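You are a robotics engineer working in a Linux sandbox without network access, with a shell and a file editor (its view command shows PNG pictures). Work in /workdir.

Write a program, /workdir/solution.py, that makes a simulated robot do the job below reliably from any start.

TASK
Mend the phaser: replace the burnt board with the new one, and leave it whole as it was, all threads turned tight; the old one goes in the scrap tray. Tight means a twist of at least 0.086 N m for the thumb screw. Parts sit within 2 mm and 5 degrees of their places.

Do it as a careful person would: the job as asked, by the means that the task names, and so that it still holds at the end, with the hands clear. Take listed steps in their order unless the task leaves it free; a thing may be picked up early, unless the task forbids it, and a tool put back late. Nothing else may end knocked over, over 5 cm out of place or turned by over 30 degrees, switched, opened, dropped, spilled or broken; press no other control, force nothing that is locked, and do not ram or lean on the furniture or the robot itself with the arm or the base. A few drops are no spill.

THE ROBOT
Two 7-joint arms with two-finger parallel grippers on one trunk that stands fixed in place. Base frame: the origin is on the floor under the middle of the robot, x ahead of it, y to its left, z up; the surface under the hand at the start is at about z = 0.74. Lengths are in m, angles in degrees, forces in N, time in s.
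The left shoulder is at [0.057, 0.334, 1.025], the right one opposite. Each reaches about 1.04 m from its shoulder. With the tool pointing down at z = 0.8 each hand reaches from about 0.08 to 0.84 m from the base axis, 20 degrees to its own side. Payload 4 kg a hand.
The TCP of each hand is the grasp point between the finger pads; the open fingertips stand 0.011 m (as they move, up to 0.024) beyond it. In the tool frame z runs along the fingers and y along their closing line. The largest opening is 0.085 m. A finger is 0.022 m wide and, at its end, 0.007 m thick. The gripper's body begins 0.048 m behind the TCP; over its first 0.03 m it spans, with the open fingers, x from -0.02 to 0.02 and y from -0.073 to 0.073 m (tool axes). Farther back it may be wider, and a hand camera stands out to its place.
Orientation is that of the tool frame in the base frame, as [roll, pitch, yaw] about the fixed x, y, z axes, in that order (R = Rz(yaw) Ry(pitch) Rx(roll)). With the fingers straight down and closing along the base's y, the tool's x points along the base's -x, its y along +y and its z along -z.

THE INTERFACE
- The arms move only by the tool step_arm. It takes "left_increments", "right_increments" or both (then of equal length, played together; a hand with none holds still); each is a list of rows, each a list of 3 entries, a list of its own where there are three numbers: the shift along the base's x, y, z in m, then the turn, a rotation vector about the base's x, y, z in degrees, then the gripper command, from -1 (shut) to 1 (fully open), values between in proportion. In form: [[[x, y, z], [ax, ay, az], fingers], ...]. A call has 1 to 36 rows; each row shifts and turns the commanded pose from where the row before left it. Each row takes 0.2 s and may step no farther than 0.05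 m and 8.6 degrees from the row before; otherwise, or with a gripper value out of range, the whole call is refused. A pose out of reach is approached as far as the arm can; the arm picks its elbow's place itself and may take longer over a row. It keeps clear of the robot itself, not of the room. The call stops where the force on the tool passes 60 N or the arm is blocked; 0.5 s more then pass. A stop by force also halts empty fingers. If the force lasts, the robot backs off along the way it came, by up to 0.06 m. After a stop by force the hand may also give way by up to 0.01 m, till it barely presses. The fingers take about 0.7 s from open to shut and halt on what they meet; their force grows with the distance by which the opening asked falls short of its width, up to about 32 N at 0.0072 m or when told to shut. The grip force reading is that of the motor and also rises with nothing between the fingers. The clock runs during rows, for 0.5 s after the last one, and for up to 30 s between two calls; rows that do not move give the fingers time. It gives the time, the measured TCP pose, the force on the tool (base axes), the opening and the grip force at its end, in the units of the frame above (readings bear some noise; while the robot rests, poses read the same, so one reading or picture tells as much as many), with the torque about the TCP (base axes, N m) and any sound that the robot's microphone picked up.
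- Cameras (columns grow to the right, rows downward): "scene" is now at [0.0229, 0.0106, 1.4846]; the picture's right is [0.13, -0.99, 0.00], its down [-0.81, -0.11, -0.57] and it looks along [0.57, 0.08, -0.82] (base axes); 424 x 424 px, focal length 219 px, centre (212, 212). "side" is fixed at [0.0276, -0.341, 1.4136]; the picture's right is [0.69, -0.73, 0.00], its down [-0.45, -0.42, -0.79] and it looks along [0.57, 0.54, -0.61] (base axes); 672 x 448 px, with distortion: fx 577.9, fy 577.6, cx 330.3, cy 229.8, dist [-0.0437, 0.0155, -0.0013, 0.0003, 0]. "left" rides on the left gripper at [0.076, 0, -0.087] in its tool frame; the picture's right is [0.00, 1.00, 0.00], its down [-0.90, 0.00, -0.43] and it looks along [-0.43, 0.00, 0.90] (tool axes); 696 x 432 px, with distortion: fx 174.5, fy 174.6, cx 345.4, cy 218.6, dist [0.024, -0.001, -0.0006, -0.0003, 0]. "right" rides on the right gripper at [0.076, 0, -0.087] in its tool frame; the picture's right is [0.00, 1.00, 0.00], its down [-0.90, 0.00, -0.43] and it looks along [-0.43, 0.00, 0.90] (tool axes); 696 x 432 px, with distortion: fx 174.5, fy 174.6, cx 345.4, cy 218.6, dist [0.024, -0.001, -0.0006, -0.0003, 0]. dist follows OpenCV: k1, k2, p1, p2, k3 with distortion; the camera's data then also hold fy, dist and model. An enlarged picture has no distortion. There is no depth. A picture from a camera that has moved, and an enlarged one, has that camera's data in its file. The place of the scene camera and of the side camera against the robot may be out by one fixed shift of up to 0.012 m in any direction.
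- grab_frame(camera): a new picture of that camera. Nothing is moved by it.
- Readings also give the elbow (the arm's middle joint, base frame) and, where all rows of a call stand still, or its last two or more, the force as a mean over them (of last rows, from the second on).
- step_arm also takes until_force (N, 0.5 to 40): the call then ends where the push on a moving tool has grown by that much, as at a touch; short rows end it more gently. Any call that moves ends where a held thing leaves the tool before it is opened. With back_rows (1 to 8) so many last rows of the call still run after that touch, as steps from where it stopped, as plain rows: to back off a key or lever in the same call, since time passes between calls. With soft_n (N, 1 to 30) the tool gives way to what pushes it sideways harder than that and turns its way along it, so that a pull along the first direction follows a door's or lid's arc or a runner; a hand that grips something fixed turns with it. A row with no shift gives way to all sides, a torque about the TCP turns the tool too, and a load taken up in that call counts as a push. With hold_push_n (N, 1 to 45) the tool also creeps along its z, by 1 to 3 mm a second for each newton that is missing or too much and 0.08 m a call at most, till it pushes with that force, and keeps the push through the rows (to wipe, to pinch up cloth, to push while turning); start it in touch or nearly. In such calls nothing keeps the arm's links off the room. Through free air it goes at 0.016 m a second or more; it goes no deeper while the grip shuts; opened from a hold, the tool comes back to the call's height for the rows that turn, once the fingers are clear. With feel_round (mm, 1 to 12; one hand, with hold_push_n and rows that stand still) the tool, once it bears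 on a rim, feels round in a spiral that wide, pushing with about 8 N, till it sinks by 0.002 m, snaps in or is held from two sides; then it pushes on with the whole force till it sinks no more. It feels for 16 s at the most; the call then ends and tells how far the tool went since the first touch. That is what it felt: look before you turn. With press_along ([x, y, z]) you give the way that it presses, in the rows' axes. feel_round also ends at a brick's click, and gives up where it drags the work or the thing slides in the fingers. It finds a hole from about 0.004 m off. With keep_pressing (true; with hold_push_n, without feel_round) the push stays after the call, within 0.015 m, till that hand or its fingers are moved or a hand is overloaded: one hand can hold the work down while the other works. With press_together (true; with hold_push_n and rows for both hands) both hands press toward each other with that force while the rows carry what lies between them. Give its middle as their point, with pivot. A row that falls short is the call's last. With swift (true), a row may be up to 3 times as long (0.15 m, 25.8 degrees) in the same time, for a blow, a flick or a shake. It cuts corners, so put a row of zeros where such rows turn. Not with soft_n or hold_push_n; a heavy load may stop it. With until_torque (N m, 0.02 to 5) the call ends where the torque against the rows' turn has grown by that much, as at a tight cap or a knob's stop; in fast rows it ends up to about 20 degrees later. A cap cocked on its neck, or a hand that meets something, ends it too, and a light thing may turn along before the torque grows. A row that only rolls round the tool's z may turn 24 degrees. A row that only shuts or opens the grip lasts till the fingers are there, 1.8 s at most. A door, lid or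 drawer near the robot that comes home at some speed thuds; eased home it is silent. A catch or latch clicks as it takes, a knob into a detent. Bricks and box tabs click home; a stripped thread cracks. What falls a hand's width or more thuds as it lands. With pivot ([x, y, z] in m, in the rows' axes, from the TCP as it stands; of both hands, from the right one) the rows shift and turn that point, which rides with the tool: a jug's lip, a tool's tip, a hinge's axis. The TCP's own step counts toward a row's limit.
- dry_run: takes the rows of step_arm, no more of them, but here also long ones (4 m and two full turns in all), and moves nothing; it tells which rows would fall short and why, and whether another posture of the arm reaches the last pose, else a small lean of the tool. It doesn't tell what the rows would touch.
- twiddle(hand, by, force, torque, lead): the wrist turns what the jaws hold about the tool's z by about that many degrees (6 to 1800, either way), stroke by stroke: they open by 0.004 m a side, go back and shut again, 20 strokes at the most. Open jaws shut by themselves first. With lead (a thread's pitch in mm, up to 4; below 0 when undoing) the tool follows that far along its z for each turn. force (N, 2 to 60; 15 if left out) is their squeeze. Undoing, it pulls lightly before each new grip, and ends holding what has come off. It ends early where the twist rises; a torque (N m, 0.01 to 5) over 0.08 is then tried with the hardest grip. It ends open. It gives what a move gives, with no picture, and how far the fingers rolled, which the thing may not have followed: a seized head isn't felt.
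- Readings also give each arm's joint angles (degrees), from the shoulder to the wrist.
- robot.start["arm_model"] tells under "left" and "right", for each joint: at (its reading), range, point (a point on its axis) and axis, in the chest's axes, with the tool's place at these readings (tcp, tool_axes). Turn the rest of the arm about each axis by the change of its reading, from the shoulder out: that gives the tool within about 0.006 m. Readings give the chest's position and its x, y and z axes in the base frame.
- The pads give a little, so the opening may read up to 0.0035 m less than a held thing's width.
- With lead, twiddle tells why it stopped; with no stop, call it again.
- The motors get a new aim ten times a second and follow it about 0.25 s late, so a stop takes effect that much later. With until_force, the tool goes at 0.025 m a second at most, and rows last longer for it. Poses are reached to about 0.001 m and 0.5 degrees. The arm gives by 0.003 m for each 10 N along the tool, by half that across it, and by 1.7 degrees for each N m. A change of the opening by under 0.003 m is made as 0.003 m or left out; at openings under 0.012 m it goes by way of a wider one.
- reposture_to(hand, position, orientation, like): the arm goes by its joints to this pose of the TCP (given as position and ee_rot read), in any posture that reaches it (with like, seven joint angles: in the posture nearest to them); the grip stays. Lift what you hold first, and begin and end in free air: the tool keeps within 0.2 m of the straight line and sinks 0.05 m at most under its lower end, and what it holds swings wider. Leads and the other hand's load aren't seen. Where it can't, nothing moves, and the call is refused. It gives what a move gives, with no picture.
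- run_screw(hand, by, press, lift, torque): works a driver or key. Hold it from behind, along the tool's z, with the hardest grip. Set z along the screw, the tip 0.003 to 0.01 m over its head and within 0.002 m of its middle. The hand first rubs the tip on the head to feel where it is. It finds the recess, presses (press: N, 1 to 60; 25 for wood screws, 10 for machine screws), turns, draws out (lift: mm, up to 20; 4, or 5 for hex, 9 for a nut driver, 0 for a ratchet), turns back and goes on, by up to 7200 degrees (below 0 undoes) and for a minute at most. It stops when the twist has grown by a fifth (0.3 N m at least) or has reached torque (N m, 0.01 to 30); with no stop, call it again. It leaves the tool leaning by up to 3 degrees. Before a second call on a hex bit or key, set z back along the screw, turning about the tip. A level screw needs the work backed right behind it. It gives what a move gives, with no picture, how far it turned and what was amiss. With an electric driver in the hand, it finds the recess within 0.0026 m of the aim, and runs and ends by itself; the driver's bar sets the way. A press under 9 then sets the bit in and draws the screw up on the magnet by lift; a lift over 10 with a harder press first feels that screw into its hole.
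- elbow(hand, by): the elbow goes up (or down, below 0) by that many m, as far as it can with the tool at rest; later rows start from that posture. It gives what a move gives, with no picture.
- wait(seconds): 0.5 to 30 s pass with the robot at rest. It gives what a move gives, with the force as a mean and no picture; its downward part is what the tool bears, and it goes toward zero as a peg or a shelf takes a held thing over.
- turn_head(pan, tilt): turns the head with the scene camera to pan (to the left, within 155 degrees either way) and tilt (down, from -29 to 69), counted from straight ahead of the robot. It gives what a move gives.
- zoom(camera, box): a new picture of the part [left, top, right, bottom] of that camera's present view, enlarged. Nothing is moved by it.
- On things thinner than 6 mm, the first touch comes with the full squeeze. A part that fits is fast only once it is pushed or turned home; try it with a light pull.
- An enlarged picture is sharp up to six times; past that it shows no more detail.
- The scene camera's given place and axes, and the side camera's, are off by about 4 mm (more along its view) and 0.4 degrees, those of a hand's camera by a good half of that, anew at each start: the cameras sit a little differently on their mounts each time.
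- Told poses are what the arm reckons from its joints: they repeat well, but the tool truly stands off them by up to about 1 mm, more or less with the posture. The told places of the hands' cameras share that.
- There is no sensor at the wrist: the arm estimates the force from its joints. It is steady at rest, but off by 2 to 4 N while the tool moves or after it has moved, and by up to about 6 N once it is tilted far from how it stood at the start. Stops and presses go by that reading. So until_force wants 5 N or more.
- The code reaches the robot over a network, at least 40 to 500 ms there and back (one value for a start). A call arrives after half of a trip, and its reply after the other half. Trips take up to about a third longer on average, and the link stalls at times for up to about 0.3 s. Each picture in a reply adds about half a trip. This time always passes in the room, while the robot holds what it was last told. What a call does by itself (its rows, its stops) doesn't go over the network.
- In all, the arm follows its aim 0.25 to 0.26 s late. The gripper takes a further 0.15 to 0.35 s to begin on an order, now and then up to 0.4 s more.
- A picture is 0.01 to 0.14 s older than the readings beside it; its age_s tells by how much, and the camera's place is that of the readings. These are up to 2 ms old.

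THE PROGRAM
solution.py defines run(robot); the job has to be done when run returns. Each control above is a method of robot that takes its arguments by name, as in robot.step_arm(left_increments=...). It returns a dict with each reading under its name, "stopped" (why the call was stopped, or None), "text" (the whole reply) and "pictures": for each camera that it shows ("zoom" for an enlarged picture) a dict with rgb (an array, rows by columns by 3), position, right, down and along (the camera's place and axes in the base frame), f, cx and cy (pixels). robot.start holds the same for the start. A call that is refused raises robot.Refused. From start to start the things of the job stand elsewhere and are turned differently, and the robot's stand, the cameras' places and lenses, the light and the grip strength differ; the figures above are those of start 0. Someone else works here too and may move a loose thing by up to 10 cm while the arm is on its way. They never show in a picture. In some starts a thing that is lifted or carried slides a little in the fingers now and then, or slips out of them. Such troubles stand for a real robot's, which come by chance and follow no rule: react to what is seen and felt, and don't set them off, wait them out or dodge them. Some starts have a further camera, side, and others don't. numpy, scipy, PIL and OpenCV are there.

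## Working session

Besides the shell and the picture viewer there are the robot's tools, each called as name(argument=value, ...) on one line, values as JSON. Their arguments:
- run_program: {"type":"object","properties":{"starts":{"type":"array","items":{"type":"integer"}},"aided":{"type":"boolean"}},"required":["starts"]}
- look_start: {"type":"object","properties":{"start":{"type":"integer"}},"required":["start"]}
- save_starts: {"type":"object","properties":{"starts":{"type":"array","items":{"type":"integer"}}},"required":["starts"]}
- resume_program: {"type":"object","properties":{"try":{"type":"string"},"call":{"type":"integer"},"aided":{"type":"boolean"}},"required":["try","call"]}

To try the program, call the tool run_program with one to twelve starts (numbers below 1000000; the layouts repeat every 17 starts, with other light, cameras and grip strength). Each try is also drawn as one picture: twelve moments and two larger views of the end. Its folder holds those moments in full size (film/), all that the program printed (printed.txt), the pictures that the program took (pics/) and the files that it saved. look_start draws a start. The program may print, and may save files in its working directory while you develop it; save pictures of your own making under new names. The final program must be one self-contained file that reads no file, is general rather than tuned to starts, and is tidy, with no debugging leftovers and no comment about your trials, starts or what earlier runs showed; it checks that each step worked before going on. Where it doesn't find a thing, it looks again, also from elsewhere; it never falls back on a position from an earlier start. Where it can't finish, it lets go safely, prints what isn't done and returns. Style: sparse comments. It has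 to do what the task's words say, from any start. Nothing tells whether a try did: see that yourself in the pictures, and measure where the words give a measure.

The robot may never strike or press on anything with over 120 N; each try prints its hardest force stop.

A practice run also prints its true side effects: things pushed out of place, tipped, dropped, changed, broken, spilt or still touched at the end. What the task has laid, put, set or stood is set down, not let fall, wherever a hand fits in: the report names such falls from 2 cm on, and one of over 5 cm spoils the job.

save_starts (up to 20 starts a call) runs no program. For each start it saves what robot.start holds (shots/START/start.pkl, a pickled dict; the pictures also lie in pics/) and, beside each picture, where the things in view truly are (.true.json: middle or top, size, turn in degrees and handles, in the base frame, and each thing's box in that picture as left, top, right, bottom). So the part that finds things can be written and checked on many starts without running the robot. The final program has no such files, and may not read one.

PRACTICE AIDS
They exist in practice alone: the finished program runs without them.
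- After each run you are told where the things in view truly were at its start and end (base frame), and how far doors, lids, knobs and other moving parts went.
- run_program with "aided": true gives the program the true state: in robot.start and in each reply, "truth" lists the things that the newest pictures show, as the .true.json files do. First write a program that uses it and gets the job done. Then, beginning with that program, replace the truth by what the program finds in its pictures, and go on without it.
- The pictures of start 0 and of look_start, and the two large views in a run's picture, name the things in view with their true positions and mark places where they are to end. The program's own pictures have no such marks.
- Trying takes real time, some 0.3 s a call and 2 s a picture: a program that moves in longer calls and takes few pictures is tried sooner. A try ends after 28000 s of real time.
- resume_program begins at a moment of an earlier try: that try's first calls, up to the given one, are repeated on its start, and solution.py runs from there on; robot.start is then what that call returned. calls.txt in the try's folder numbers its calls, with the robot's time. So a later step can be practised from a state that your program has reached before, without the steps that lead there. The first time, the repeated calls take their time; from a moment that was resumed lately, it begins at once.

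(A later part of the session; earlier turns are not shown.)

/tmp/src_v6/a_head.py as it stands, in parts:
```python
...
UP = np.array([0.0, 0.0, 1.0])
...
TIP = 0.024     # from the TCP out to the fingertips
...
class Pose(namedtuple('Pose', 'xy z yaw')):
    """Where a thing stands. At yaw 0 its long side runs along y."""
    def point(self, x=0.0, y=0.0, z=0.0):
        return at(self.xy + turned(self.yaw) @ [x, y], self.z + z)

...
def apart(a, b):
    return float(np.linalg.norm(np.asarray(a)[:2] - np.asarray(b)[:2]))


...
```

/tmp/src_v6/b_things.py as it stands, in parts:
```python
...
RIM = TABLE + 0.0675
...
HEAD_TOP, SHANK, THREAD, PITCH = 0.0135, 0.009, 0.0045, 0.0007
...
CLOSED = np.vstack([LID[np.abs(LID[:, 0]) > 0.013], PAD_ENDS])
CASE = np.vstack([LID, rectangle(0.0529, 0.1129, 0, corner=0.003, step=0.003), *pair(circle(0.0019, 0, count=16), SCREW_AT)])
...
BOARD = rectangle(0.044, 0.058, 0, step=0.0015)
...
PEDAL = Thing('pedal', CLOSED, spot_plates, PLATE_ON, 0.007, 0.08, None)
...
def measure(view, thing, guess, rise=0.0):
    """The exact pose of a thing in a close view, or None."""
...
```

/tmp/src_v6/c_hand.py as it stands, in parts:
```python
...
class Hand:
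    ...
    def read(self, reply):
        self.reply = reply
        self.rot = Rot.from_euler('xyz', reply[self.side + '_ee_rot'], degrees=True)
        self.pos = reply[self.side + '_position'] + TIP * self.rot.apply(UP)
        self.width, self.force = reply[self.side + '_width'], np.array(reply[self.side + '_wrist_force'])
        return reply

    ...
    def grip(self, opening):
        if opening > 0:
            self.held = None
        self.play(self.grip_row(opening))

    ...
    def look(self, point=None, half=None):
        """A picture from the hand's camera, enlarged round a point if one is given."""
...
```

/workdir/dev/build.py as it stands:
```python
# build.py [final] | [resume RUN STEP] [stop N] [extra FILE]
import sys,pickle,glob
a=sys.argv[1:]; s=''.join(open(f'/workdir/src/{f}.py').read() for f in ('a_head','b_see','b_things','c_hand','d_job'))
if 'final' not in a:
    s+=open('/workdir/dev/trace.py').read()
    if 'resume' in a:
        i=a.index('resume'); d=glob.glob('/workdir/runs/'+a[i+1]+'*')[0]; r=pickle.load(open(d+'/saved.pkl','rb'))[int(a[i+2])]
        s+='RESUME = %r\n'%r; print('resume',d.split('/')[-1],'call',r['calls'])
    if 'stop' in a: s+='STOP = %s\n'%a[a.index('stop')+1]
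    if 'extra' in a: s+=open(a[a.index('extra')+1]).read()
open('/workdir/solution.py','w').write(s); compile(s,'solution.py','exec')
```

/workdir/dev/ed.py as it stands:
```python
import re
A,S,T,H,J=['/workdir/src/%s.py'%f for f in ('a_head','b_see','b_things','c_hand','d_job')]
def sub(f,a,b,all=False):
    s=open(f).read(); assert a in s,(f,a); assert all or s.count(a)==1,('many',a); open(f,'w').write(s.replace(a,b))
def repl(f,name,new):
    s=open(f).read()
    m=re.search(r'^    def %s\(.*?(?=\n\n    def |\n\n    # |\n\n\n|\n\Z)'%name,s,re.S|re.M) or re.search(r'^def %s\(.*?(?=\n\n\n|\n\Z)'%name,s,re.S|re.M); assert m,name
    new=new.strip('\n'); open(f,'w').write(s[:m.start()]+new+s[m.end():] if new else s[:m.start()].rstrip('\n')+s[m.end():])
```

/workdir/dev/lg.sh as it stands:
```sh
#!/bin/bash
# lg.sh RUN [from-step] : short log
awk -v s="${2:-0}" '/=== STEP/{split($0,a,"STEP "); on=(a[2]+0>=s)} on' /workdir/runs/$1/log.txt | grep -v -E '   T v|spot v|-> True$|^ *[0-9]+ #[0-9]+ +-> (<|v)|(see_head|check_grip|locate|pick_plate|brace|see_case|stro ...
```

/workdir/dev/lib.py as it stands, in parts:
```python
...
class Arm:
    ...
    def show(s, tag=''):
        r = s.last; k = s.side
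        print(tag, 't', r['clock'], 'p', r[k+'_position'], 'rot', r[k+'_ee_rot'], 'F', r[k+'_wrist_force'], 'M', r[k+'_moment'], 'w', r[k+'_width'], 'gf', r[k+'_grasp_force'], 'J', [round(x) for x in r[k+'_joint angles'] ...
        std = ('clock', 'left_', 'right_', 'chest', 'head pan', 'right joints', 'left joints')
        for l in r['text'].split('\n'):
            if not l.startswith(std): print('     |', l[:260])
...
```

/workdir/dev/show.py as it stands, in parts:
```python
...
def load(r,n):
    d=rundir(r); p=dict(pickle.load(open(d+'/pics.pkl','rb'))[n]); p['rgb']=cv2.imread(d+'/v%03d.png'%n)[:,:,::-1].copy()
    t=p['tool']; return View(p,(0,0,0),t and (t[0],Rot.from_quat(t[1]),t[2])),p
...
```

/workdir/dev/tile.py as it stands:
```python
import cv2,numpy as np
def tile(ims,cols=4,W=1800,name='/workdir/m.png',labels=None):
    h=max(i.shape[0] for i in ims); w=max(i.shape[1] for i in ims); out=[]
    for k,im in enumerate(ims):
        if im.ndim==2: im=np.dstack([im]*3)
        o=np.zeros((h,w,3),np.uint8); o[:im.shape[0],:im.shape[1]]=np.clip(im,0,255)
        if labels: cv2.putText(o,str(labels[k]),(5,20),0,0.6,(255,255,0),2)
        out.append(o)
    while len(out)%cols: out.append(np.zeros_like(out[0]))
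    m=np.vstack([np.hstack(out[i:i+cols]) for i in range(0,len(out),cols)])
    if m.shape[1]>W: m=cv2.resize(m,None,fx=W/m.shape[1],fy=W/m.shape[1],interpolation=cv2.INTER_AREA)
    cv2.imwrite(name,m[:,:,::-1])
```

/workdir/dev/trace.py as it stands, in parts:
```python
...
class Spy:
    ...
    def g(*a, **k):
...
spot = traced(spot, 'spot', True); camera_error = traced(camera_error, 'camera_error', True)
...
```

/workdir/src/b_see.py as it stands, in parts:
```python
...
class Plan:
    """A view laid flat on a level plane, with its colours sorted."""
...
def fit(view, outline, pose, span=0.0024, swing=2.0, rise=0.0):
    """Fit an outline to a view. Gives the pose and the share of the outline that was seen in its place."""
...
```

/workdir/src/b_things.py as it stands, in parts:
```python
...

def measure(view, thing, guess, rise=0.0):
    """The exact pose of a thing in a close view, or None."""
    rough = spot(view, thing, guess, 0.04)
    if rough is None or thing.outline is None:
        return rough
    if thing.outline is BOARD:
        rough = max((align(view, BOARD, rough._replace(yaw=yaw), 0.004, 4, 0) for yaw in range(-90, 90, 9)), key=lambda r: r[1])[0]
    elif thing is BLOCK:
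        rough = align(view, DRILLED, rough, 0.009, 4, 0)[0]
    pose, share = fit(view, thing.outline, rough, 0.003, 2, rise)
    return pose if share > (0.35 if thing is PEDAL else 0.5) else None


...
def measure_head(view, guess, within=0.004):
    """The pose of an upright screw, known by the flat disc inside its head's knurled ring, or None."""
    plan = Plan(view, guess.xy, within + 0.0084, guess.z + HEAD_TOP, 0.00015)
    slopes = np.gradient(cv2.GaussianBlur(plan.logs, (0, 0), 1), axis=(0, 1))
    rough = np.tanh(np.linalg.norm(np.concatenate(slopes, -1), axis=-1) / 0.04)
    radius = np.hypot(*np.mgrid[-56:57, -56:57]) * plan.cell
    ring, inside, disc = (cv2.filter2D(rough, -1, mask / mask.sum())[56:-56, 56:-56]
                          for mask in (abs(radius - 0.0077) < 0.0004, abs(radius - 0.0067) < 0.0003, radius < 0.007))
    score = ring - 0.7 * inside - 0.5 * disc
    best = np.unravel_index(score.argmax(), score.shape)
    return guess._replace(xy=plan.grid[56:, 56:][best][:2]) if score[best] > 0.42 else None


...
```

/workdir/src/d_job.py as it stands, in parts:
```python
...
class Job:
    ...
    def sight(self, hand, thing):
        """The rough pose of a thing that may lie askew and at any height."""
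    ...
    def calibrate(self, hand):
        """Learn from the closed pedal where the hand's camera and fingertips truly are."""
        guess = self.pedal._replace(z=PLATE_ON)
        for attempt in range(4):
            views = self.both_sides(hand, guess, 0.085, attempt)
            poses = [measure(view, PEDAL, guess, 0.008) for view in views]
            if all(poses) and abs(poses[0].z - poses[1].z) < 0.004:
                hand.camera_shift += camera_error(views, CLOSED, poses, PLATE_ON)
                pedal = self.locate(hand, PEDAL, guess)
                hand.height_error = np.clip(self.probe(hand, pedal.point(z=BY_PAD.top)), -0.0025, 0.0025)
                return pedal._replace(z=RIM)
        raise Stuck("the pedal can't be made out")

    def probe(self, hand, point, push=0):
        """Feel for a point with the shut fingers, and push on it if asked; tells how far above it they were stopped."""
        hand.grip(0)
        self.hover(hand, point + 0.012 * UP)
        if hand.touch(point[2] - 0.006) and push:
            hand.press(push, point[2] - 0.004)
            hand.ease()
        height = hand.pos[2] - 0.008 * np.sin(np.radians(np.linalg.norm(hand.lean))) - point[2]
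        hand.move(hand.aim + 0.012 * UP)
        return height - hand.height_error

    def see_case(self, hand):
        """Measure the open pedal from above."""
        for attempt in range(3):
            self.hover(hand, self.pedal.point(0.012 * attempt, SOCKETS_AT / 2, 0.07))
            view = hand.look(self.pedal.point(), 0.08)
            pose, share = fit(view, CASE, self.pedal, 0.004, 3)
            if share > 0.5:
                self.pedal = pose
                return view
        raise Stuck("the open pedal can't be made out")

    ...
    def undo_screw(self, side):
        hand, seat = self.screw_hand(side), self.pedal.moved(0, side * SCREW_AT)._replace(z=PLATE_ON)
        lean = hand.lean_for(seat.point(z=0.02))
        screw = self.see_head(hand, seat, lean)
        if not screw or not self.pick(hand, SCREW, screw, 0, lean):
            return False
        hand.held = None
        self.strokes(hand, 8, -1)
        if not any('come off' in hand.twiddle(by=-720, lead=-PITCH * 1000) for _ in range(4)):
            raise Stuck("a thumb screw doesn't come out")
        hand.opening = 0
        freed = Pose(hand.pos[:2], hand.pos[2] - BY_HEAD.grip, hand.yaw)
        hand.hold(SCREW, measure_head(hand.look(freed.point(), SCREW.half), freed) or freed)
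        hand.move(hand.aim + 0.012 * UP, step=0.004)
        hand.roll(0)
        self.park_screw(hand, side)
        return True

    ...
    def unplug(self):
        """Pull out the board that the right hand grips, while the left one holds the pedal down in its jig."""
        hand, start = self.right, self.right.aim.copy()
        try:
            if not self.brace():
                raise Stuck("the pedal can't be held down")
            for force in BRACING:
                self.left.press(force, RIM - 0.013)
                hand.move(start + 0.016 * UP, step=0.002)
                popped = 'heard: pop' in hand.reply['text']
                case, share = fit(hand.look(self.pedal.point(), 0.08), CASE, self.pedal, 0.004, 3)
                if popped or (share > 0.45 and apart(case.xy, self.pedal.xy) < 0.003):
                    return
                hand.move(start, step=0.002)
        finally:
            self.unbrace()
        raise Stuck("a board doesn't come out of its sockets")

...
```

```bash
cd /workdir; cat > /tmp/e5.py <<'E'
exec(open('/workdir/dev/ed.py').read())
sub(T,"def measure(view, thing, guess, rise=0.0):","def measure(view, thing, guess):")
sub(T,"""    pose, share = fit(view, thing.outline, rough, 0.003, 2, rise)
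    return pose if share > (0.35 if thing is PEDAL else 0.5) else None""","""    pose, share = fit(view, thing.outline, rough, 0.003, 2, 0.003 * (thing.outline is not BOARD))
    return pose._replace(z=guess.z) if share > (0.4 if thing is PEDAL else 0.5) else None""")
sub(J,"""            poses = [measure(view, PEDAL, guess, 0.008) for view in views]
            if all(poses) and abs(poses[0].z - poses[1].z) < 0.004:""","""            poses, shares = zip(*(fit(view, CLOSED, spot(view, PEDAL, guess, 0.04) or guess, 0.003, 2, 0.008) for view in views))
            if min(shares) > 0.4 and abs(poses[0].z - poses[1].z) < 0.004:""")
sub(J,"""            pose, share = fit(view, CASE, self.pedal, 0.004, 3)
            if share > 0.5:
                self.pedal = pose
                return view""","""            pose, share = fit(view, CASE, self.pedal, 0.004, 3, 0.003)
            if share > 0.45:
                view.position[2] += RIM - pose.z
                self.pedal = pose._replace(z=RIM)
                return view""")
sub(J,"""                case, share = fit(hand.look(self.pedal.point(), 0.08), CASE, self.pedal, 0.004, 3)
                if popped or (share > 0.45 and apart(case.xy, self.pedal.xy) < 0.003):""","""                case, share = fit(hand.look(self.pedal.point(), 0.08), CASE, self.pedal, 0.004, 3, 0.003)
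                if popped or (share > 0.45 and apart(case.xy, self.pedal.xy) < 0.003 and case.z < RIM + 0.004):""")
E
python /tmp/e5.py; python dev/build.py; for d in runs/072_*; do echo $d $(grep -h "PROBED" $d/log.txt | awk '{print $4 $5}'); done; for d in runs/072_*; do echo $d $(awk '/STEP 1/,/STEP 3/' $d/log.txt | grep -E "over goal|head v.* (80[0-9]|8[12][0-9])\.[0-9] " | grep -v "811.5 y" | sed -E 's/.*head v[0-9]+ <([-0-9.]+) ([-0-9.]+) .*from <([-0-9.]+) ([-0-9.]+).*/\1 \2 \3 \4/; s/.*over goal thum/og/' | awk '{if(NF==4) printf "(%.1f %.1f) ", $1-$3,$2-$4; else printf "%s%s | ",$1,$2}') $(grep -c "head v[0-9]* None" $d/log.txt); done; python dev/dg.py 072 | cut -c1-200 | head -60
```

```text
runs/072_start100 0.1l 0.5r -0.7l -0.9l 0.0r -0.7r -0.6r
runs/072_start101 0.2l 0.4r -0.7r -0.8r 0.1r -0.5r -0.6r
runs/072_start102 -0.5l 1.2r -0.7l -0.8l -0.3r -0.8r -0.6r
runs/072_start103 0.3l 0.2r -0.1l 0.1l 0.0r -0.4r -0.5r
runs/072_start104 0.3l 0.4r -0.9r -0.9r -0.2r -0.7r -0.7r
runs/072_start105 0.1l 0.4r -0.6l -0.8l 0.0r -0.7r -0.6r
runs/072_start106 2.1l 0.3r -0.9r -0.6r -0.0r -0.3r -0.5r
runs/072_start107 0.4l 0.5r -1.1r -1.2r -0.2r -0.7r -0.7r
runs/072_start108 0.5l 0.9r -0.9r -0.6r -0.2r -0.8l -0.5r
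runs/072_start87 0.5l -1.0r
runs/072_start97 0.5l -0.8r -0.9l -0.7l 0.2r -0.3r -0.3r
runs/072_start99 0.4l 0.7r -1.9r -1.9r -1.1r -0.8r -0.4r
runs/072_start100 (1.1 0.5) (-0.2 -0.1) og-1.4 | (-0.7 -0.7) (-0.3 0.0) og0.1 | 0
runs/072_start101 (-0.7 -0.4) (-0.3 -0.1) og-1.6 | (-0.4 -0.4) (0.4 -0.1) og-0.3 | 0
runs/072_start102 (-0.5 -0.9) (0.2 -0.1) og0.4 | (-0.1 -0.7) (0.5 0.1) og-0.2 | 0
runs/072_start103 (-0.5 -0.4) (0.0 0.5) og-0.7 | (-1.7 -1.0) (0.1 0.2) og-0.7 | 0
runs/072_start104 (-0.7 -0.5) (-0.1 0.3) og-1.1 | (0.8 0.5) (0.7 0.4) og-0.7 | 0
runs/072_start105 (-0.2 -0.5) (0.1 0.5) og-0.7 | (0.0 -0.4) (0.6 0.0) og0.9 | 0
runs/072_start106 (0.4 -0.4) (-0.4 0.2) og-1.1 | (-1.3 -0.6) (1.4 0.0) og9.1 | og1.3 | 0
runs/072_start107 (1.0 0.8) (-0.2 0.3) og-2.0 | (-0.1 -0.1) (0.5 0.2) og-0.2 | 0
runs/072_start108 (0.0 0.1) (0.2 0.3) og-0.8 | (-2.1 0.7) (0.4 -0.1) og0.5 | 0
runs/072_start87 (-1.0 0.6) (0.3 0.2) og-0.6 | (-0.2 1.6) (0.0 -0.2) og-1.4 | 0
runs/072_start97 (-0.1 -0.6) (0.2 0.2) og-0.1 | (-1.3 -1.6) (0.1 -0.1) og-0.7 | 0
runs/072_start99 176#61 | 182#66 | og2.4 | (-1.3 -0.7) (0.5 0.5) og1.6 | 2
072_start87 probes 0.5 -1.0 | s4   402 #134  <run_path>.Stuck: the open pedal can't be made out
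072_start97 probes 0.5 -0.8 -0.9 -0.7 (0.1) 0.2 -0.3 -0.3 | s5 slid [0.4, -0.4, 0.0, -5.3]
072_start99 probes 0.4 0.7 -1.9 -1.9 (0.0) -1.1 -0.8 -0.4 | s1 check_grip x0 False
072_start100 probes 0.1 0.5 -0.7 -0.9 (0.4) 0.0 -0.7 -0.6 | 
072_start101 probes 0.2 0.4 -0.7 -0.8 (0.2) 0.1 -0.5 -0.6 | s5 slid [-0.1, 0.0, 0.0, 5.1]
072_start102 probes -0.5 1.2 -0.7 -0.8 (0.4) -0.3 -0.8 -0.6 | s8 slid [0.4, -1.4, 0.0, 0.0]
072_start103 probes 0.3 0.2 -0.1 0.1 (0.1) 0.0 -0.4 -0.5 | s3 LOST in set_down (back plate <613.8 -60.7 835.2 y0.7>); s3 retrieve; s3 lay_out; s3 retrieve; s3 again
072_start104 probes 0.3 0.4 -0.9 -0.9 (0.2) -0.2 -0.7 -0.7 | 
072_start105 probes 0.1 0.4 -0.6 -0.8 (0.1) 0.0 -0.7 -0.6 | 
072_start106 probes 2.1 0.3 -0.9 -0.6 (0.4) -0.0 -0.3 -0.5 | s2 slid [1.4, 0.0, 0.0, 0.0]; s2 insert x2 True; s5 slid [-1.4, -1.0, 0.0, -1.6]
072_start107 probes 0.4 0.5 -1.1 -1.2 (0.2) -0.2 -0.7 -0.7 | s5 slid [-0.5, 0.4, 0.0, -4.9]
072_start108 probes 0.5 0.9 -0.9 -0.6 (0.3) -0.2 -0.8 -0.5 | s5 slid [-1.6, 0.0, 0.0, -0.4]
```

```bash
cd /workdir; dev/lg.sh 072_start99 1 | head -22 | cut -c1-170; grep -E "head v" runs/072_start99/log.txt | head -6;  dev/lg.sh 072_start106 2 | head -26 | cut -c1-170; grep -B3 PROBED runs/072_start106/log.txt | head -8 | cut -c1-170; python dev/show.py c2 072_start99 9 11 13 15 072_start106 13 15
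```

```text
 60 #40 === STEP 1 undoing the right screw
 60 #40 undo_screw -1
 63 #43 head v8 <599.5 -61.8 811.5 y-0.1> from <599.2 -62.0 811.5 y-0.1>
 63 #43 pick R thumb screw <599.5 -61.8 811.5 y-0.1> 0 [0.0000 -0.0000]
 67 #46 * r uf8 [599.6 -62.4 813.1] [-179.9, 0.0, 180.0] F [-0.4, 0.6, 0.7] w 0.0267 
 72 #50 settled [0.1 0.3 0.1] lean [ 0. -0.] yaw 0.0 J [1, 67, -66, 66, 59, 80, 121]
 176 #60 * r {'hand': 'right', 'by': -720, 'lead': -0.7} [600.2 -63. 825.2] [179.9, 0.3, -140.0] F [0.8, 1.1, -0.6] w 0.0168 fingers rolled: -220.0 | strokes: 2 | stopped
 176 #61 head v9 None from <600.3 -62.9 823.2 y40.0>
 179 #63 park_screw R -1
 179 #63 carry_to R screw block -0.022 0 0.045
 182 #65 fit v10 280 <554.0 -178.7 758.0 y-0.1> q0.91 from <553.9 -178.7 758.0 y0.0>
 182 #66 head v11 None from <562.2 -216.4 804.2 y0.0>
 182 #66 -> False
 182 #66 insert R <554.0 -200.7 758.0 y0.0> 0.009 0.0045
 188 #71 settled [0.5 0.2 0.6] lean [ 0.3 -0.2] yaw 0.0 J [-4, 48, -32, 91, 31, 49, 141]
 190 #72 * r uf6 [ 553.8 -201.6 762.4] [179.6, 0.1, -180.0] F [-0.6, 0.5, 0.7] w 0.0168 STOP
 192 #73 * r uf6 [ 553.8 -201.6 762.4] [179.6, 0.2, -180.0] F [-0.4, 0.4, 1.1] w 0.0168 STOP
 192 #73 over goal thum 2.4
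 194 #75 === STEP 2 undoing the left screw
 194 #75 undo_screw 1
 198 #78 head v12 <598.7 42.6 811.5 y-0.1> from <599.4 43.0 811.5 y-0.1>
 198 #78 pick R thumb screw <598.7 42.6 811.5 y-0.1> 0 [0.0000 -0.0000]
   63 #43    head v8 <599.5 -61.8 811.5 y-0.1> from <599.2 -62.0 811.5 y-0.1>
  176 #61   head v9 None from <600.3 -62.9 823.2 y40.0>
  182 #66     head v11 None from <562.2 -216.4 804.2 y0.0>
  198 #78    head v12 <598.7 42.6 811.5 y-0.1> from <599.4 43.0 811.5 y-0.1>
  314 #96   head v13 <598.5 41.6 822.7 y30.0> from <599.8 42.3 822.7 y30.0>
  320 #102     head v15 <554.5 -156.4 802.8 y0.0> from <554.0 -156.9 802.8 y0.0>
 193 #72 === STEP 2 undoing the left screw
 193 #72 undo_screw 1
 196 #75 head v12 <699.4 -7.6 811.5 y0.3> from <699.8 -8.0 811.5 y0.3>
 196 #75 pick R thumb screw <699.4 -7.6 811.5 y0.3> 0 [0.5689 -1.1130]
 200 #78 * r uf8 [699.2 -8.2 812.9] [179.6, 1.0, 179.7] F [0.9, -1.2, -0.8] w 0.0272 
 201 #79 settled [ 0.1 -0.2 -0.1] lean [ 0.6 -1.1] yaw 0.0 J [20, 74, -42, 22, 40, 88, 144]
 315 #89 * r {'hand': 'right', 'by': -720, 'lead': -0.7} [699. -7.8 823. ] [179.5, 1.0, -170.2] F [-0.3, -0.4, -1.0] w 0.0166 fingers rolled: -190.0 | strokes: 2 | stoppe
 315 #90 head v13 <698.1 -8.1 821.0 y9.8> from <699.4 -7.5 821.0 y9.8>
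 317 #92 park_screw R 1
 317 #92 carry_to R screw block 0.022 0 0.045
 321 #95 fit v14 280 <655.0 -230.4 758.0 y0.3> q0.72 from <655.2 -230.5 758.0 y0.0>
 321 #96 head v15 <654.9 -208.8 802.8 y0.0> from <653.5 -208.8 802.8 y0.0>
 321 #96 insert R <654.9 -208.4 758.0 y0.0> 0.009 0.0045
 327 #101 settled [-0.1 1. 0.3] lean [ 0.7 -0.9] yaw 0.0 J [-3, 58, -31, 69, 30, 60, 150]
 328 #102 * r uf6 [ 655.8 -207.6 768.8] [179.5, 1.0, -179.6] F [-0.2, -0.6, -0.2] w 0.0166 STOP
 329 #103 * r uf6 [ 655.7 -207.7 767.4] [179.5, 1.0, -179.6] F [-0.6, -0.3, -1.2] w 0.0166 STOP
 329 #103 over goal thum 9.1
 334 #108 settled [-0.1 0.5 0.3] lean [ 0.5 -1. ] yaw 0.4 J [-3, 58, -31, 68, 30, 60, 150]
 336 #109 * r uf6 [ 657.1 -208.2 768. ] [179.5, 1.0, -179.6] F [0.1, 0.9, -0.6] w 0.0166 STOP
 338 #110 * r uf6 [ 657.1 -208. 759.6] [179.5, 1.0, -179.6] F [-0.3, -0.6, 0.1] w 0.0166 STOP
 338 #110 over goal thum 1.3
 340 #112 === STEP 3 taking the plate off
 340 #112 take_plate_off 
 340 #112 free_spot (R) 0.066
 344 #114 home r [-82, 9, -84, 104, 9, 76, 176]
 345 #117 -> [0.5501 -0.0625]
   32 #23     * l {'until_force': 6} [697.7 -58.6 823.4] [-176.5, 5.9, -179.9] F [0.1, -1.3, 0.2] w 0.0 stopped in row 9 (left hand): the force on the tool changed 
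   33 #24     * l {'until_force': 6} [697.5 -58.8 823.4] [-176.5, 5.9, -179.9] F [0.2, -1.5, -0.7] w 0.0 stopped in row 4 (left hand): the force on the tool changed 
   34 #25    -> 0.002117
   34 #25    PROBED 2.1 l z 820.5 lean [-3.5 -5.9] [26, 73, -43, 20, 42, 85, 141]
--
   59 #38     * r {'until_force': 6} [700.1 -60.4 820.8] [-179.9, 0.0, -179.9] F [0.5, -1.5, 0.4] w 0.0 stopped in row 10 (right hand): the force on the tool change
   60 #39     * r {'until_force': 6} [700.  -60.2 820.8] [-179.9, 0.0, -179.9] F [0.5, -1.3, 0.1] w 0.0 stopped in row 4 (right hand): the force on the tool changed
   61 #40    -> 0.0002861
```

View /workdir/m.png

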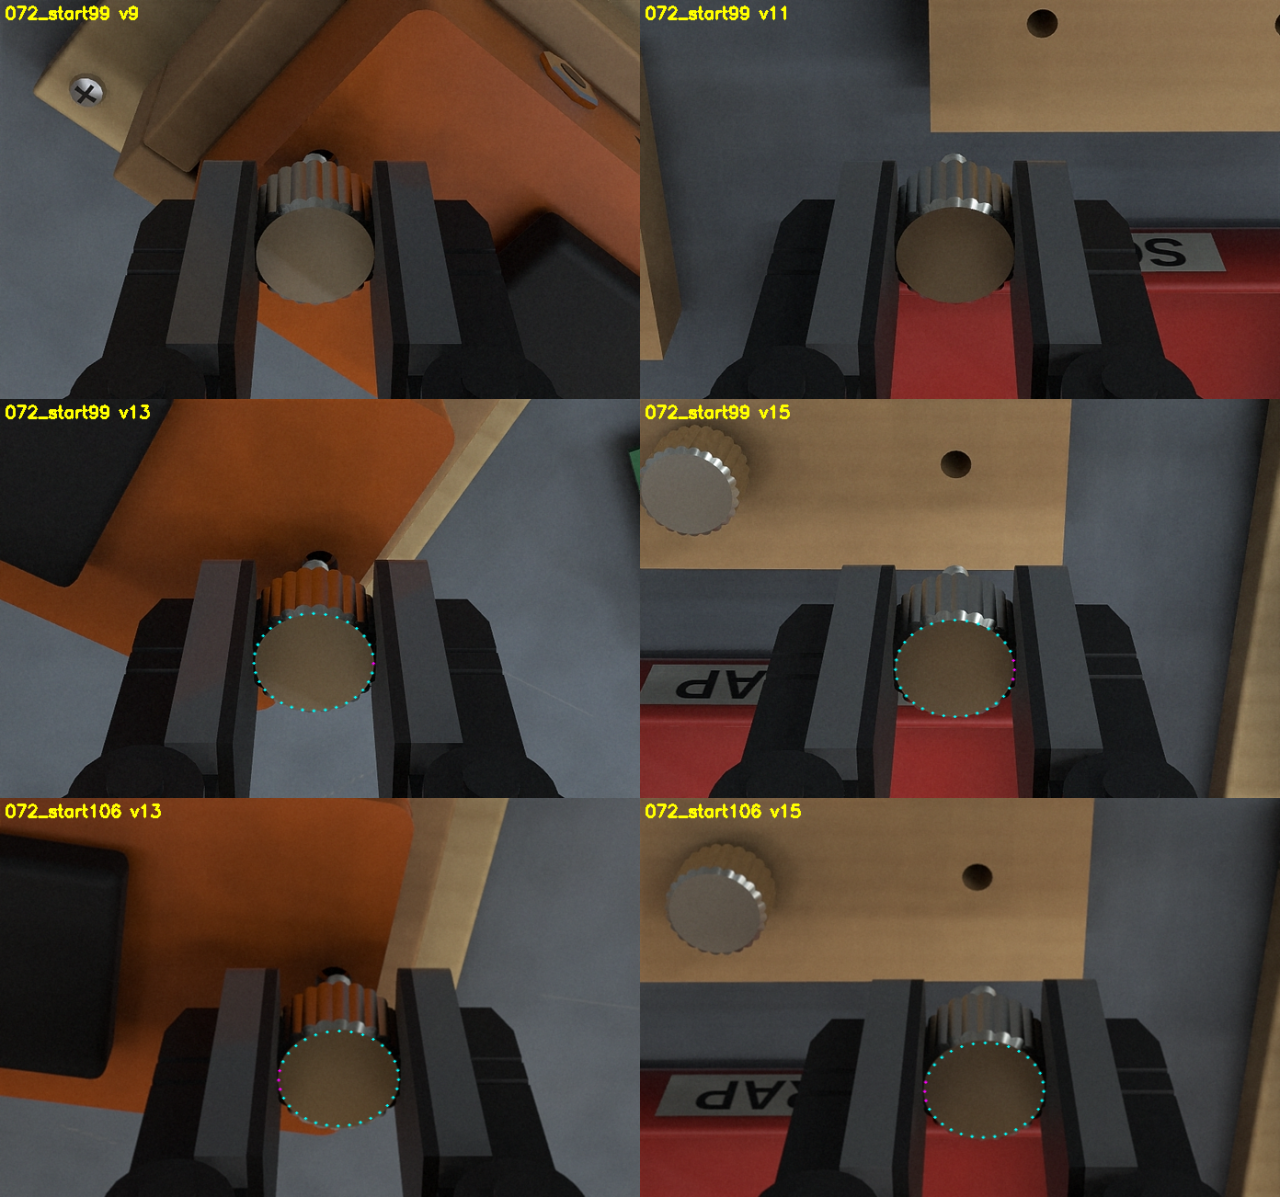

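```bash
cd /workdir; cat > /tmp/th.py <<'E'
import sys,time,re; sys.argv=['x']; 
exec(open('/workdir/dev/show.py').read().split("if __name__")[0])
def score(view,guess,within=0.004):
    plan = Plan(view, guess.xy, within + 0.0084, guess.z + HEAD_TOP, 0.00015)
    slopes = np.gradient(cv2.GaussianBlur(plan.logs, (0, 0), 1), axis=(0, 1))
    rough = np.tanh(np.linalg.norm(np.concatenate(slopes, -1), axis=-1) / 0.04)
    radius = np.hypot(*np.mgrid[-56:57, -56:57]) * plan.cell
    ring, inside, disc = (cv2.filter2D(rough, -1, mask / mask.sum())[56:-56, 56:-56]
                          for mask in (abs(radius - 0.0077) < 0.0004, abs(radius - 0.0067) < 0.0003, radius < 0.007))
    s = ring - 0.7 * inside - 0.5 * disc; b=np.unravel_index(s.argmax(), s.shape)
    return s[b],(plan.grid[56:, 56:][b][:2]-guess.xy)*1000,ring[b],inside[b],disc[b]
if __name__=='__main__':
  A=[];N=[]
  for d in sorted(glob.glob('/workdir/runs/0[4-7]*_start*')):
    r=d.split('/')[-1]
    if r[:3] not in ('045','066','070','072'): continue
    for m in re.finditer(r'head v(\d+) (None|<.*?>) from <(\S+) (\S+) (\S+) y',open(d+'/log.txt').read()):
        v,p=load(r,int(m.group(1))); g=Pose(np.array([float(m.group(3)),float(m.group(4))])/1000,float(m.group(5))/1000,0)
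        s=score(v,g); held=v.tool[2]<0.02; A.append((s[0],held))
        if s[0]<0.5: print(r,m.group(1),held,'%.2f'%s[0],s[1],np.array(s[2:]))
        for off in ([0.016,0],[-0.016,0],[0,0.016],[0,-0.016]): N.append((score(v,g._replace(xy=g.xy+off))[0],held))
  A=np.array(A);N=np.array(N)
  for h in (0,1): print(h,(A[:,1]==h).sum(),np.percentile(A[A[:,1]==h,0],[0,1,5,50]),'neg',np.percentile(N[N[:,1]==h,0],[50,95,99,100]))
E
python /tmp/th.py
```

```text
045_start62 10 True 0.48 [ 0.05 -0.4 ] [0.96 0.45 0.35]
045_start62 38 True 0.44 [-0.55  0.5 ] [0.94 0.48 0.33]
045_start65 33 True 0.48 [-0.4 -0.7] [0.94 0.45 0.31]
045_start65 38 True 0.49 [-0.4   0.05] [0.93 0.42 0.3 ]
045_start68 10 True 0.50 [-0.25  0.65] [0.97 0.42 0.36]
045_start68 33 True 0.49 [-0.85  1.4 ] [0.96 0.45 0.31]
045_start68 38 True 0.49 [-0.1  0.8] [0.95 0.42 0.33]
045_start70 10 True 0.45 [-1.9 -0.4] [0.97 0.48 0.38]
045_start70 13 True 0.49 [-0.7  -0.25] [0.98 0.44 0.37]
045_start70 41 True 0.49 [-0.1  -0.25] [0.95 0.42 0.33]
045_start70 46 True 0.47 [-0.25 -0.85] [0.95 0.44 0.35]
066_start74 13 True 0.39 [-2.05 -0.4 ] [0.94 0.53 0.37]
066_start74 33 True 0.46 [-0.55 -0.7 ] [0.92 0.43 0.32]
066_start80 10 True 0.46 [-0.7  0.2] [0.98 0.47 0.38]
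066_start80 47 True 0.47 [-0.85 -0.55] [0.96 0.46 0.34]
066_start81 11 False 0.39 [-1.45 -1.  ] [0.71 0.23 0.3 ]
066_start81 12 False 0.41 [-1.45 -1.15] [0.71 0.22 0.3 ]
066_start81 13 False 0.41 [-1.45 -1.15] [0.71 0.22 0.3 ]
066_start81 14 False 0.40 [-1.45 -1.15] [0.71 0.23 0.3 ]
066_start81 15 False 0.41 [-1.45 -1.  ] [0.72 0.24 0.3 ]
066_start81 16 False 0.40 [-1.45 -1.  ] [0.72 0.24 0.31]
066_start81 17 False 0.40 [-1.45 -1.15] [0.71 0.23 0.3 ]
066_start81 18 False 0.40 [-1.45 -1.15] [0.71 0.23 0.3 ]
066_start82 10 True 0.46 [0.05 0.35] [0.95 0.45 0.35]
066_start82 38 True 0.49 [ 0.05 -0.1 ] [0.95 0.41 0.34]
066_start84 10 True 0.48 [-0.25  0.65] [0.96 0.43 0.36]
066_start85 10 True 0.47 [-0.4   0.95] [0.98 0.45 0.39]
066_start85 38 True 0.48 [-0.55 -0.55] [0.96 0.45 0.34]
070_start86 39 True 0.49 [-0.7 -0.1] [0.96 0.44 0.31]
070_start98 10 True 0.47 [-0.55 -0.4 ] [0.98 0.45 0.37]
072_start101 11 True 0.50 [-0.4 -0.1] [0.97 0.42 0.36]
072_start101 35 True 0.45 [-0.7  -0.55] [0.95 0.46 0.35]
072_start101 40 True 0.47 [-0.25 -0.1 ] [0.95 0.45 0.34]
072_start103 11 True 0.43 [0.05 0.35] [0.94 0.46 0.37]
072_start103 13 True 0.47 [-1.75 -1.  ] [0.95 0.42 0.36]
072_start103 15 True 0.47 [0.05 0.2 ] [0.96 0.44 0.36]
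072_start103 56 True 0.44 [-0.1 -1. ] [0.94 0.46 0.36]
072_start108 9 True 0.50 [-0.1   0.05] [0.97 0.42 0.34]
072_start108 40 True 0.47 [-0.4  -0.55] [0.94 0.43 0.34]
072_start99 9 True 0.39 [-2.2  -1.15] [0.89 0.49 0.33]
072_start99 11 True 0.30 [-2.95  0.05] [0.91 0.59 0.38]
072_start99 13 True 0.46 [-1.3  -0.55] [0.91 0.42 0.29]
0 277 [0.39 0.4  0.52 0.66] neg [0.05 0.13 0.16 0.23]
1 207 [0.3  0.39 0.46 0.56] neg [0.1  0.19 0.2  0.25]
```

```bash
cd /workdir; cat > /tmp/th2.py <<'E'
__name__='m'; exec(open('/tmp/th.py').read().replace("if __name__=='__main__'","if 0"))
R=[]
for d in sorted(glob.glob('/workdir/runs/07[012]_start*')):
    r=d.split('/')[-1]; L=open(d+'/log.txt').read()
    for m in re.finditer(r'check_grip  .\n.*head v(\d+) (None|<.*?>) from <(\S+) (\S+) (\S+) y(?:.*\n){3,12}?.*\} \[\s*\S+\s+\S+\s+([\d.]+)\s*\].*\n.*over goal thum (\S+)',L):
        v,p=load(r,int(m.group(1))); pos,rot,w=v.tool; tip=pos+TIP*rot.apply(UP)
        g=Pose(tip[:2],tip[2]-0.002,0); sight=v.position-g.point(z=HEAD_TOP); S=[]
        dz=np.arange(-9,7)/1000
        for z in dz: S.append(score(v,Pose(g.xy+z*sight[:2]/sight[2]+[-0.001,0],g.z+z,0))[0])
        z=float(m.group(6)); seat=z-(759.2 if z<800 else 817.9)
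        if abs(seat)<6: R.append((dz[np.argmax(S)]*1000,seat,max(S),S[9],score(v,g)[1][0]))
        if abs(seat)>1 or max(S)<0.5: print(r,m.group(1),'seat %.1f'%seat,np.array(S))
R=np.array(R); print(len(R),R.mean(0),R.std(0),np.corrcoef(R.T)[1],R.min(0))
E
python /tmp/th2.py
```

```text
070_start86 13 seat -1.5 [0.3  0.33 0.36 0.41 0.46 0.5  0.53 0.55 0.56 0.55 0.53 0.48 0.42 0.35 0.28 0.25]
070_start89 10 seat -1.1 [0.38 0.42 0.48 0.55 0.6  0.65 0.68 0.7  0.69 0.67 0.62 0.55 0.46 0.37 0.32 0.3 ]
070_start98 13 seat 8.7 [0.3  0.32 0.34 0.39 0.44 0.49 0.54 0.57 0.59 0.6  0.59 0.56 0.51 0.44 0.37 0.31]
070_start98 17 seat 9.0 [0.29 0.31 0.33 0.37 0.43 0.48 0.54 0.58 0.6  0.6  0.58 0.54 0.49 0.42 0.34 0.29]
070_start98 27 seat 8.9 [0.3  0.32 0.35 0.4  0.46 0.51 0.56 0.59 0.6  0.6  0.59 0.54 0.48 0.4  0.33 0.28]
071_start87 11 seat -1.7 [0.3  0.32 0.35 0.41 0.47 0.52 0.57 0.61 0.63 0.62 0.6  0.56 0.5  0.43 0.35 0.29]
071_start87 63 seat -1.2 [0.32 0.35 0.39 0.45 0.51 0.56 0.6  0.64 0.65 0.65 0.62 0.57 0.5  0.43 0.35 0.31]
071_start87 72 seat -1.1 [0.4  0.43 0.49 0.54 0.59 0.63 0.65 0.66 0.65 0.61 0.56 0.49 0.41 0.35 0.31 0.29]
071_start87 90 seat -1.3 [0.33 0.37 0.41 0.47 0.53 0.58 0.62 0.65 0.66 0.66 0.63 0.58 0.51 0.42 0.34 0.3 ]
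071_start87 99 seat -1.4 [0.31 0.33 0.37 0.43 0.49 0.55 0.6  0.63 0.65 0.64 0.62 0.57 0.51 0.43 0.36 0.3 ]
071_start87 108 seat -1.1 [0.34 0.37 0.41 0.47 0.52 0.57 0.61 0.63 0.64 0.63 0.59 0.54 0.47 0.39 0.33 0.29]
071_start87 117 seat -1.1 [0.39 0.42 0.46 0.52 0.57 0.61 0.64 0.65 0.65 0.62 0.57 0.51 0.44 0.36 0.32 0.3 ]
072_start100 15 seat 1.2 [0.46 0.52 0.57 0.62 0.66 0.68 0.68 0.67 0.64 0.59 0.53 0.45 0.38 0.33 0.3  0.27]
072_start103 51 seat -1.1 [0.28 0.31 0.37 0.43 0.49 0.54 0.57 0.58 0.56 0.53 0.46 0.38 0.3  0.25 0.22 0.2 ]
072_start106 15 seat 8.2 [0.3  0.31 0.34 0.36 0.42 0.47 0.52 0.55 0.57 0.57 0.55 0.51 0.45 0.37 0.29 0.25]
072_start99 11 seat 3.2 [0.46 0.51 0.54 0.56 0.57 0.55 0.51 0.46 0.38 0.31 0.25 0.23 0.22 0.21 0.19 0.17]
072_start99 15 seat 1.8 [0.4  0.46 0.51 0.56 0.59 0.61 0.61 0.6  0.57 0.51 0.44 0.36 0.29 0.25 0.23 0.22]
108 [-2.55 -0.09  0.65  0.58 -0.02] [0.91 0.64 0.06 0.06 0.9 ] [-0.56  1.    0.05 -0.38 -0.57] [-5.   -1.7   0.51  0.31 -2.8 ]
```

```bash
cd /workdir; cat > /tmp/th3.py <<'E'
import sys,time,re; sys.argv=['x']; 
exec(open('/workdir/dev/show.py').read().split("if __name__")[0])
K=(0,0.0001,0.0002,0.0003,0.0004)
def score(view,guess,within=0.004):
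    plan = Plan(view, guess.xy, within + 0.0084, guess.z + HEAD_TOP, 0.00015)
    slopes = np.gradient(cv2.GaussianBlur(plan.logs, (0, 0), 1), axis=(0, 1))
    rough = np.tanh(np.linalg.norm(np.concatenate(slopes, -1), axis=-1) / 0.04); out=[]
    for k in K:
        radius = np.hypot(*np.mgrid[-56:57, -56:57]) * plan.cell+k
        ring, inside, disc = (cv2.filter2D(rough, -1, mask / mask.sum())[56:-56, 56:-56]
                          for mask in (abs(radius - 0.0077) < 0.0004, abs(radius - 0.0067) < 0.0003, radius < 0.007))
        s = ring - 0.7 * inside - 0.5 * disc; b=np.unravel_index(s.argmax(), s.shape)
        out.append((s[b],*(plan.grid[56:, 56:][b][:2]-guess.xy)*1000))
    return np.array(out)
A={0:[],1:[]};N={0:[],1:[]}
for d in sorted(glob.glob('/workdir/runs/0[4-7]*_start*')):
    r=d.split('/')[-1]
    if r[:3] not in ('045','066','070','072') or r=='066_start81': continue
    for m in re.finditer(r'head v(\d+) (None|<.*?>) from <(\S+) (\S+) (\S+) y',open(d+'/log.txt').read()):
        v,p=load(r,int(m.group(1))); g=Pose(np.array([float(m.group(3)),float(m.group(4))])/1000,float(m.group(5))/1000,0)
        held=int(v.tool[2]<0.02); A[held].append(score(v,g))
        for off in ([0.016,0],[0,-0.016]): N[held].append(score(v,g._replace(xy=g.xy+off))[:,0])
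for h in (0,1):
    a=np.array(A[h]); print('held',h); print(np.percentile(a[:,:,0],[0,1,5,50],axis=0)); print('neg',np.max(N[h],0)); dd=a[:,:,1:]-a[:,:1,1:]; print('shift',dd.mean(0).T,dd.std(0).T, 'sd',a[:,:,1:].std(0).T)
E
python /tmp/th3.py
```

```text
held 0
[[0.5  0.52 0.51 0.47 0.39]
 [0.51 0.53 0.52 0.48 0.41]
 [0.54 0.56 0.55 0.51 0.45]
 [0.66 0.7  0.69 0.65 0.57]]
neg [0.17 0.18 0.18 0.2  0.21]
shift [[ 0.    0.01  0.01 -0.   -0.01]
 [ 0.    0.   -0.    0.    0.  ]] [[0.   0.04 0.05 0.06 0.06]
 [0.   0.04 0.06 0.06 0.09]] sd [[0.4  0.4  0.4  0.4  0.4 ]
 [0.38 0.38 0.38 0.37 0.36]]
held 1
[[0.3  0.41 0.42 0.35 0.31]
 [0.39 0.48 0.48 0.46 0.41]
 [0.46 0.51 0.52 0.5  0.44]
 [0.56 0.61 0.63 0.61 0.56]]
neg [0.25 0.25 0.24 0.23 0.23]
shift [[ 0.    0.02  0.02  0.02  0.03]
 [ 0.   -0.01 -0.02 -0.03 -0.06]] [[0.   0.06 0.07 0.08 0.1 ]
 [0.   0.05 0.06 0.06 0.09]] sd [[0.69 0.68 0.67 0.68 0.68]
 [0.51 0.52 0.52 0.52 0.52]]
```

```bash
cd /workdir; cat > /tmp/e6.py <<'E'
exec(open('/workdir/dev/ed.py').read())
sub(T,"abs(radius - 0.0077) < 0.0004, abs(radius - 0.0067) < 0.0003, radius < 0.007))","abs(radius - 0.0075) < 0.0004, abs(radius - 0.0065) < 0.0003, radius < 0.0068))")
sub(T,"score[best] > 0.42","score[best] > 0.35")
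sub(J,"""        hand.opening = 0
        freed =""","""        hand.grip(0)
        freed =""")
E
python /tmp/e6.py; python dev/build.py
```

```text
(no output)
```

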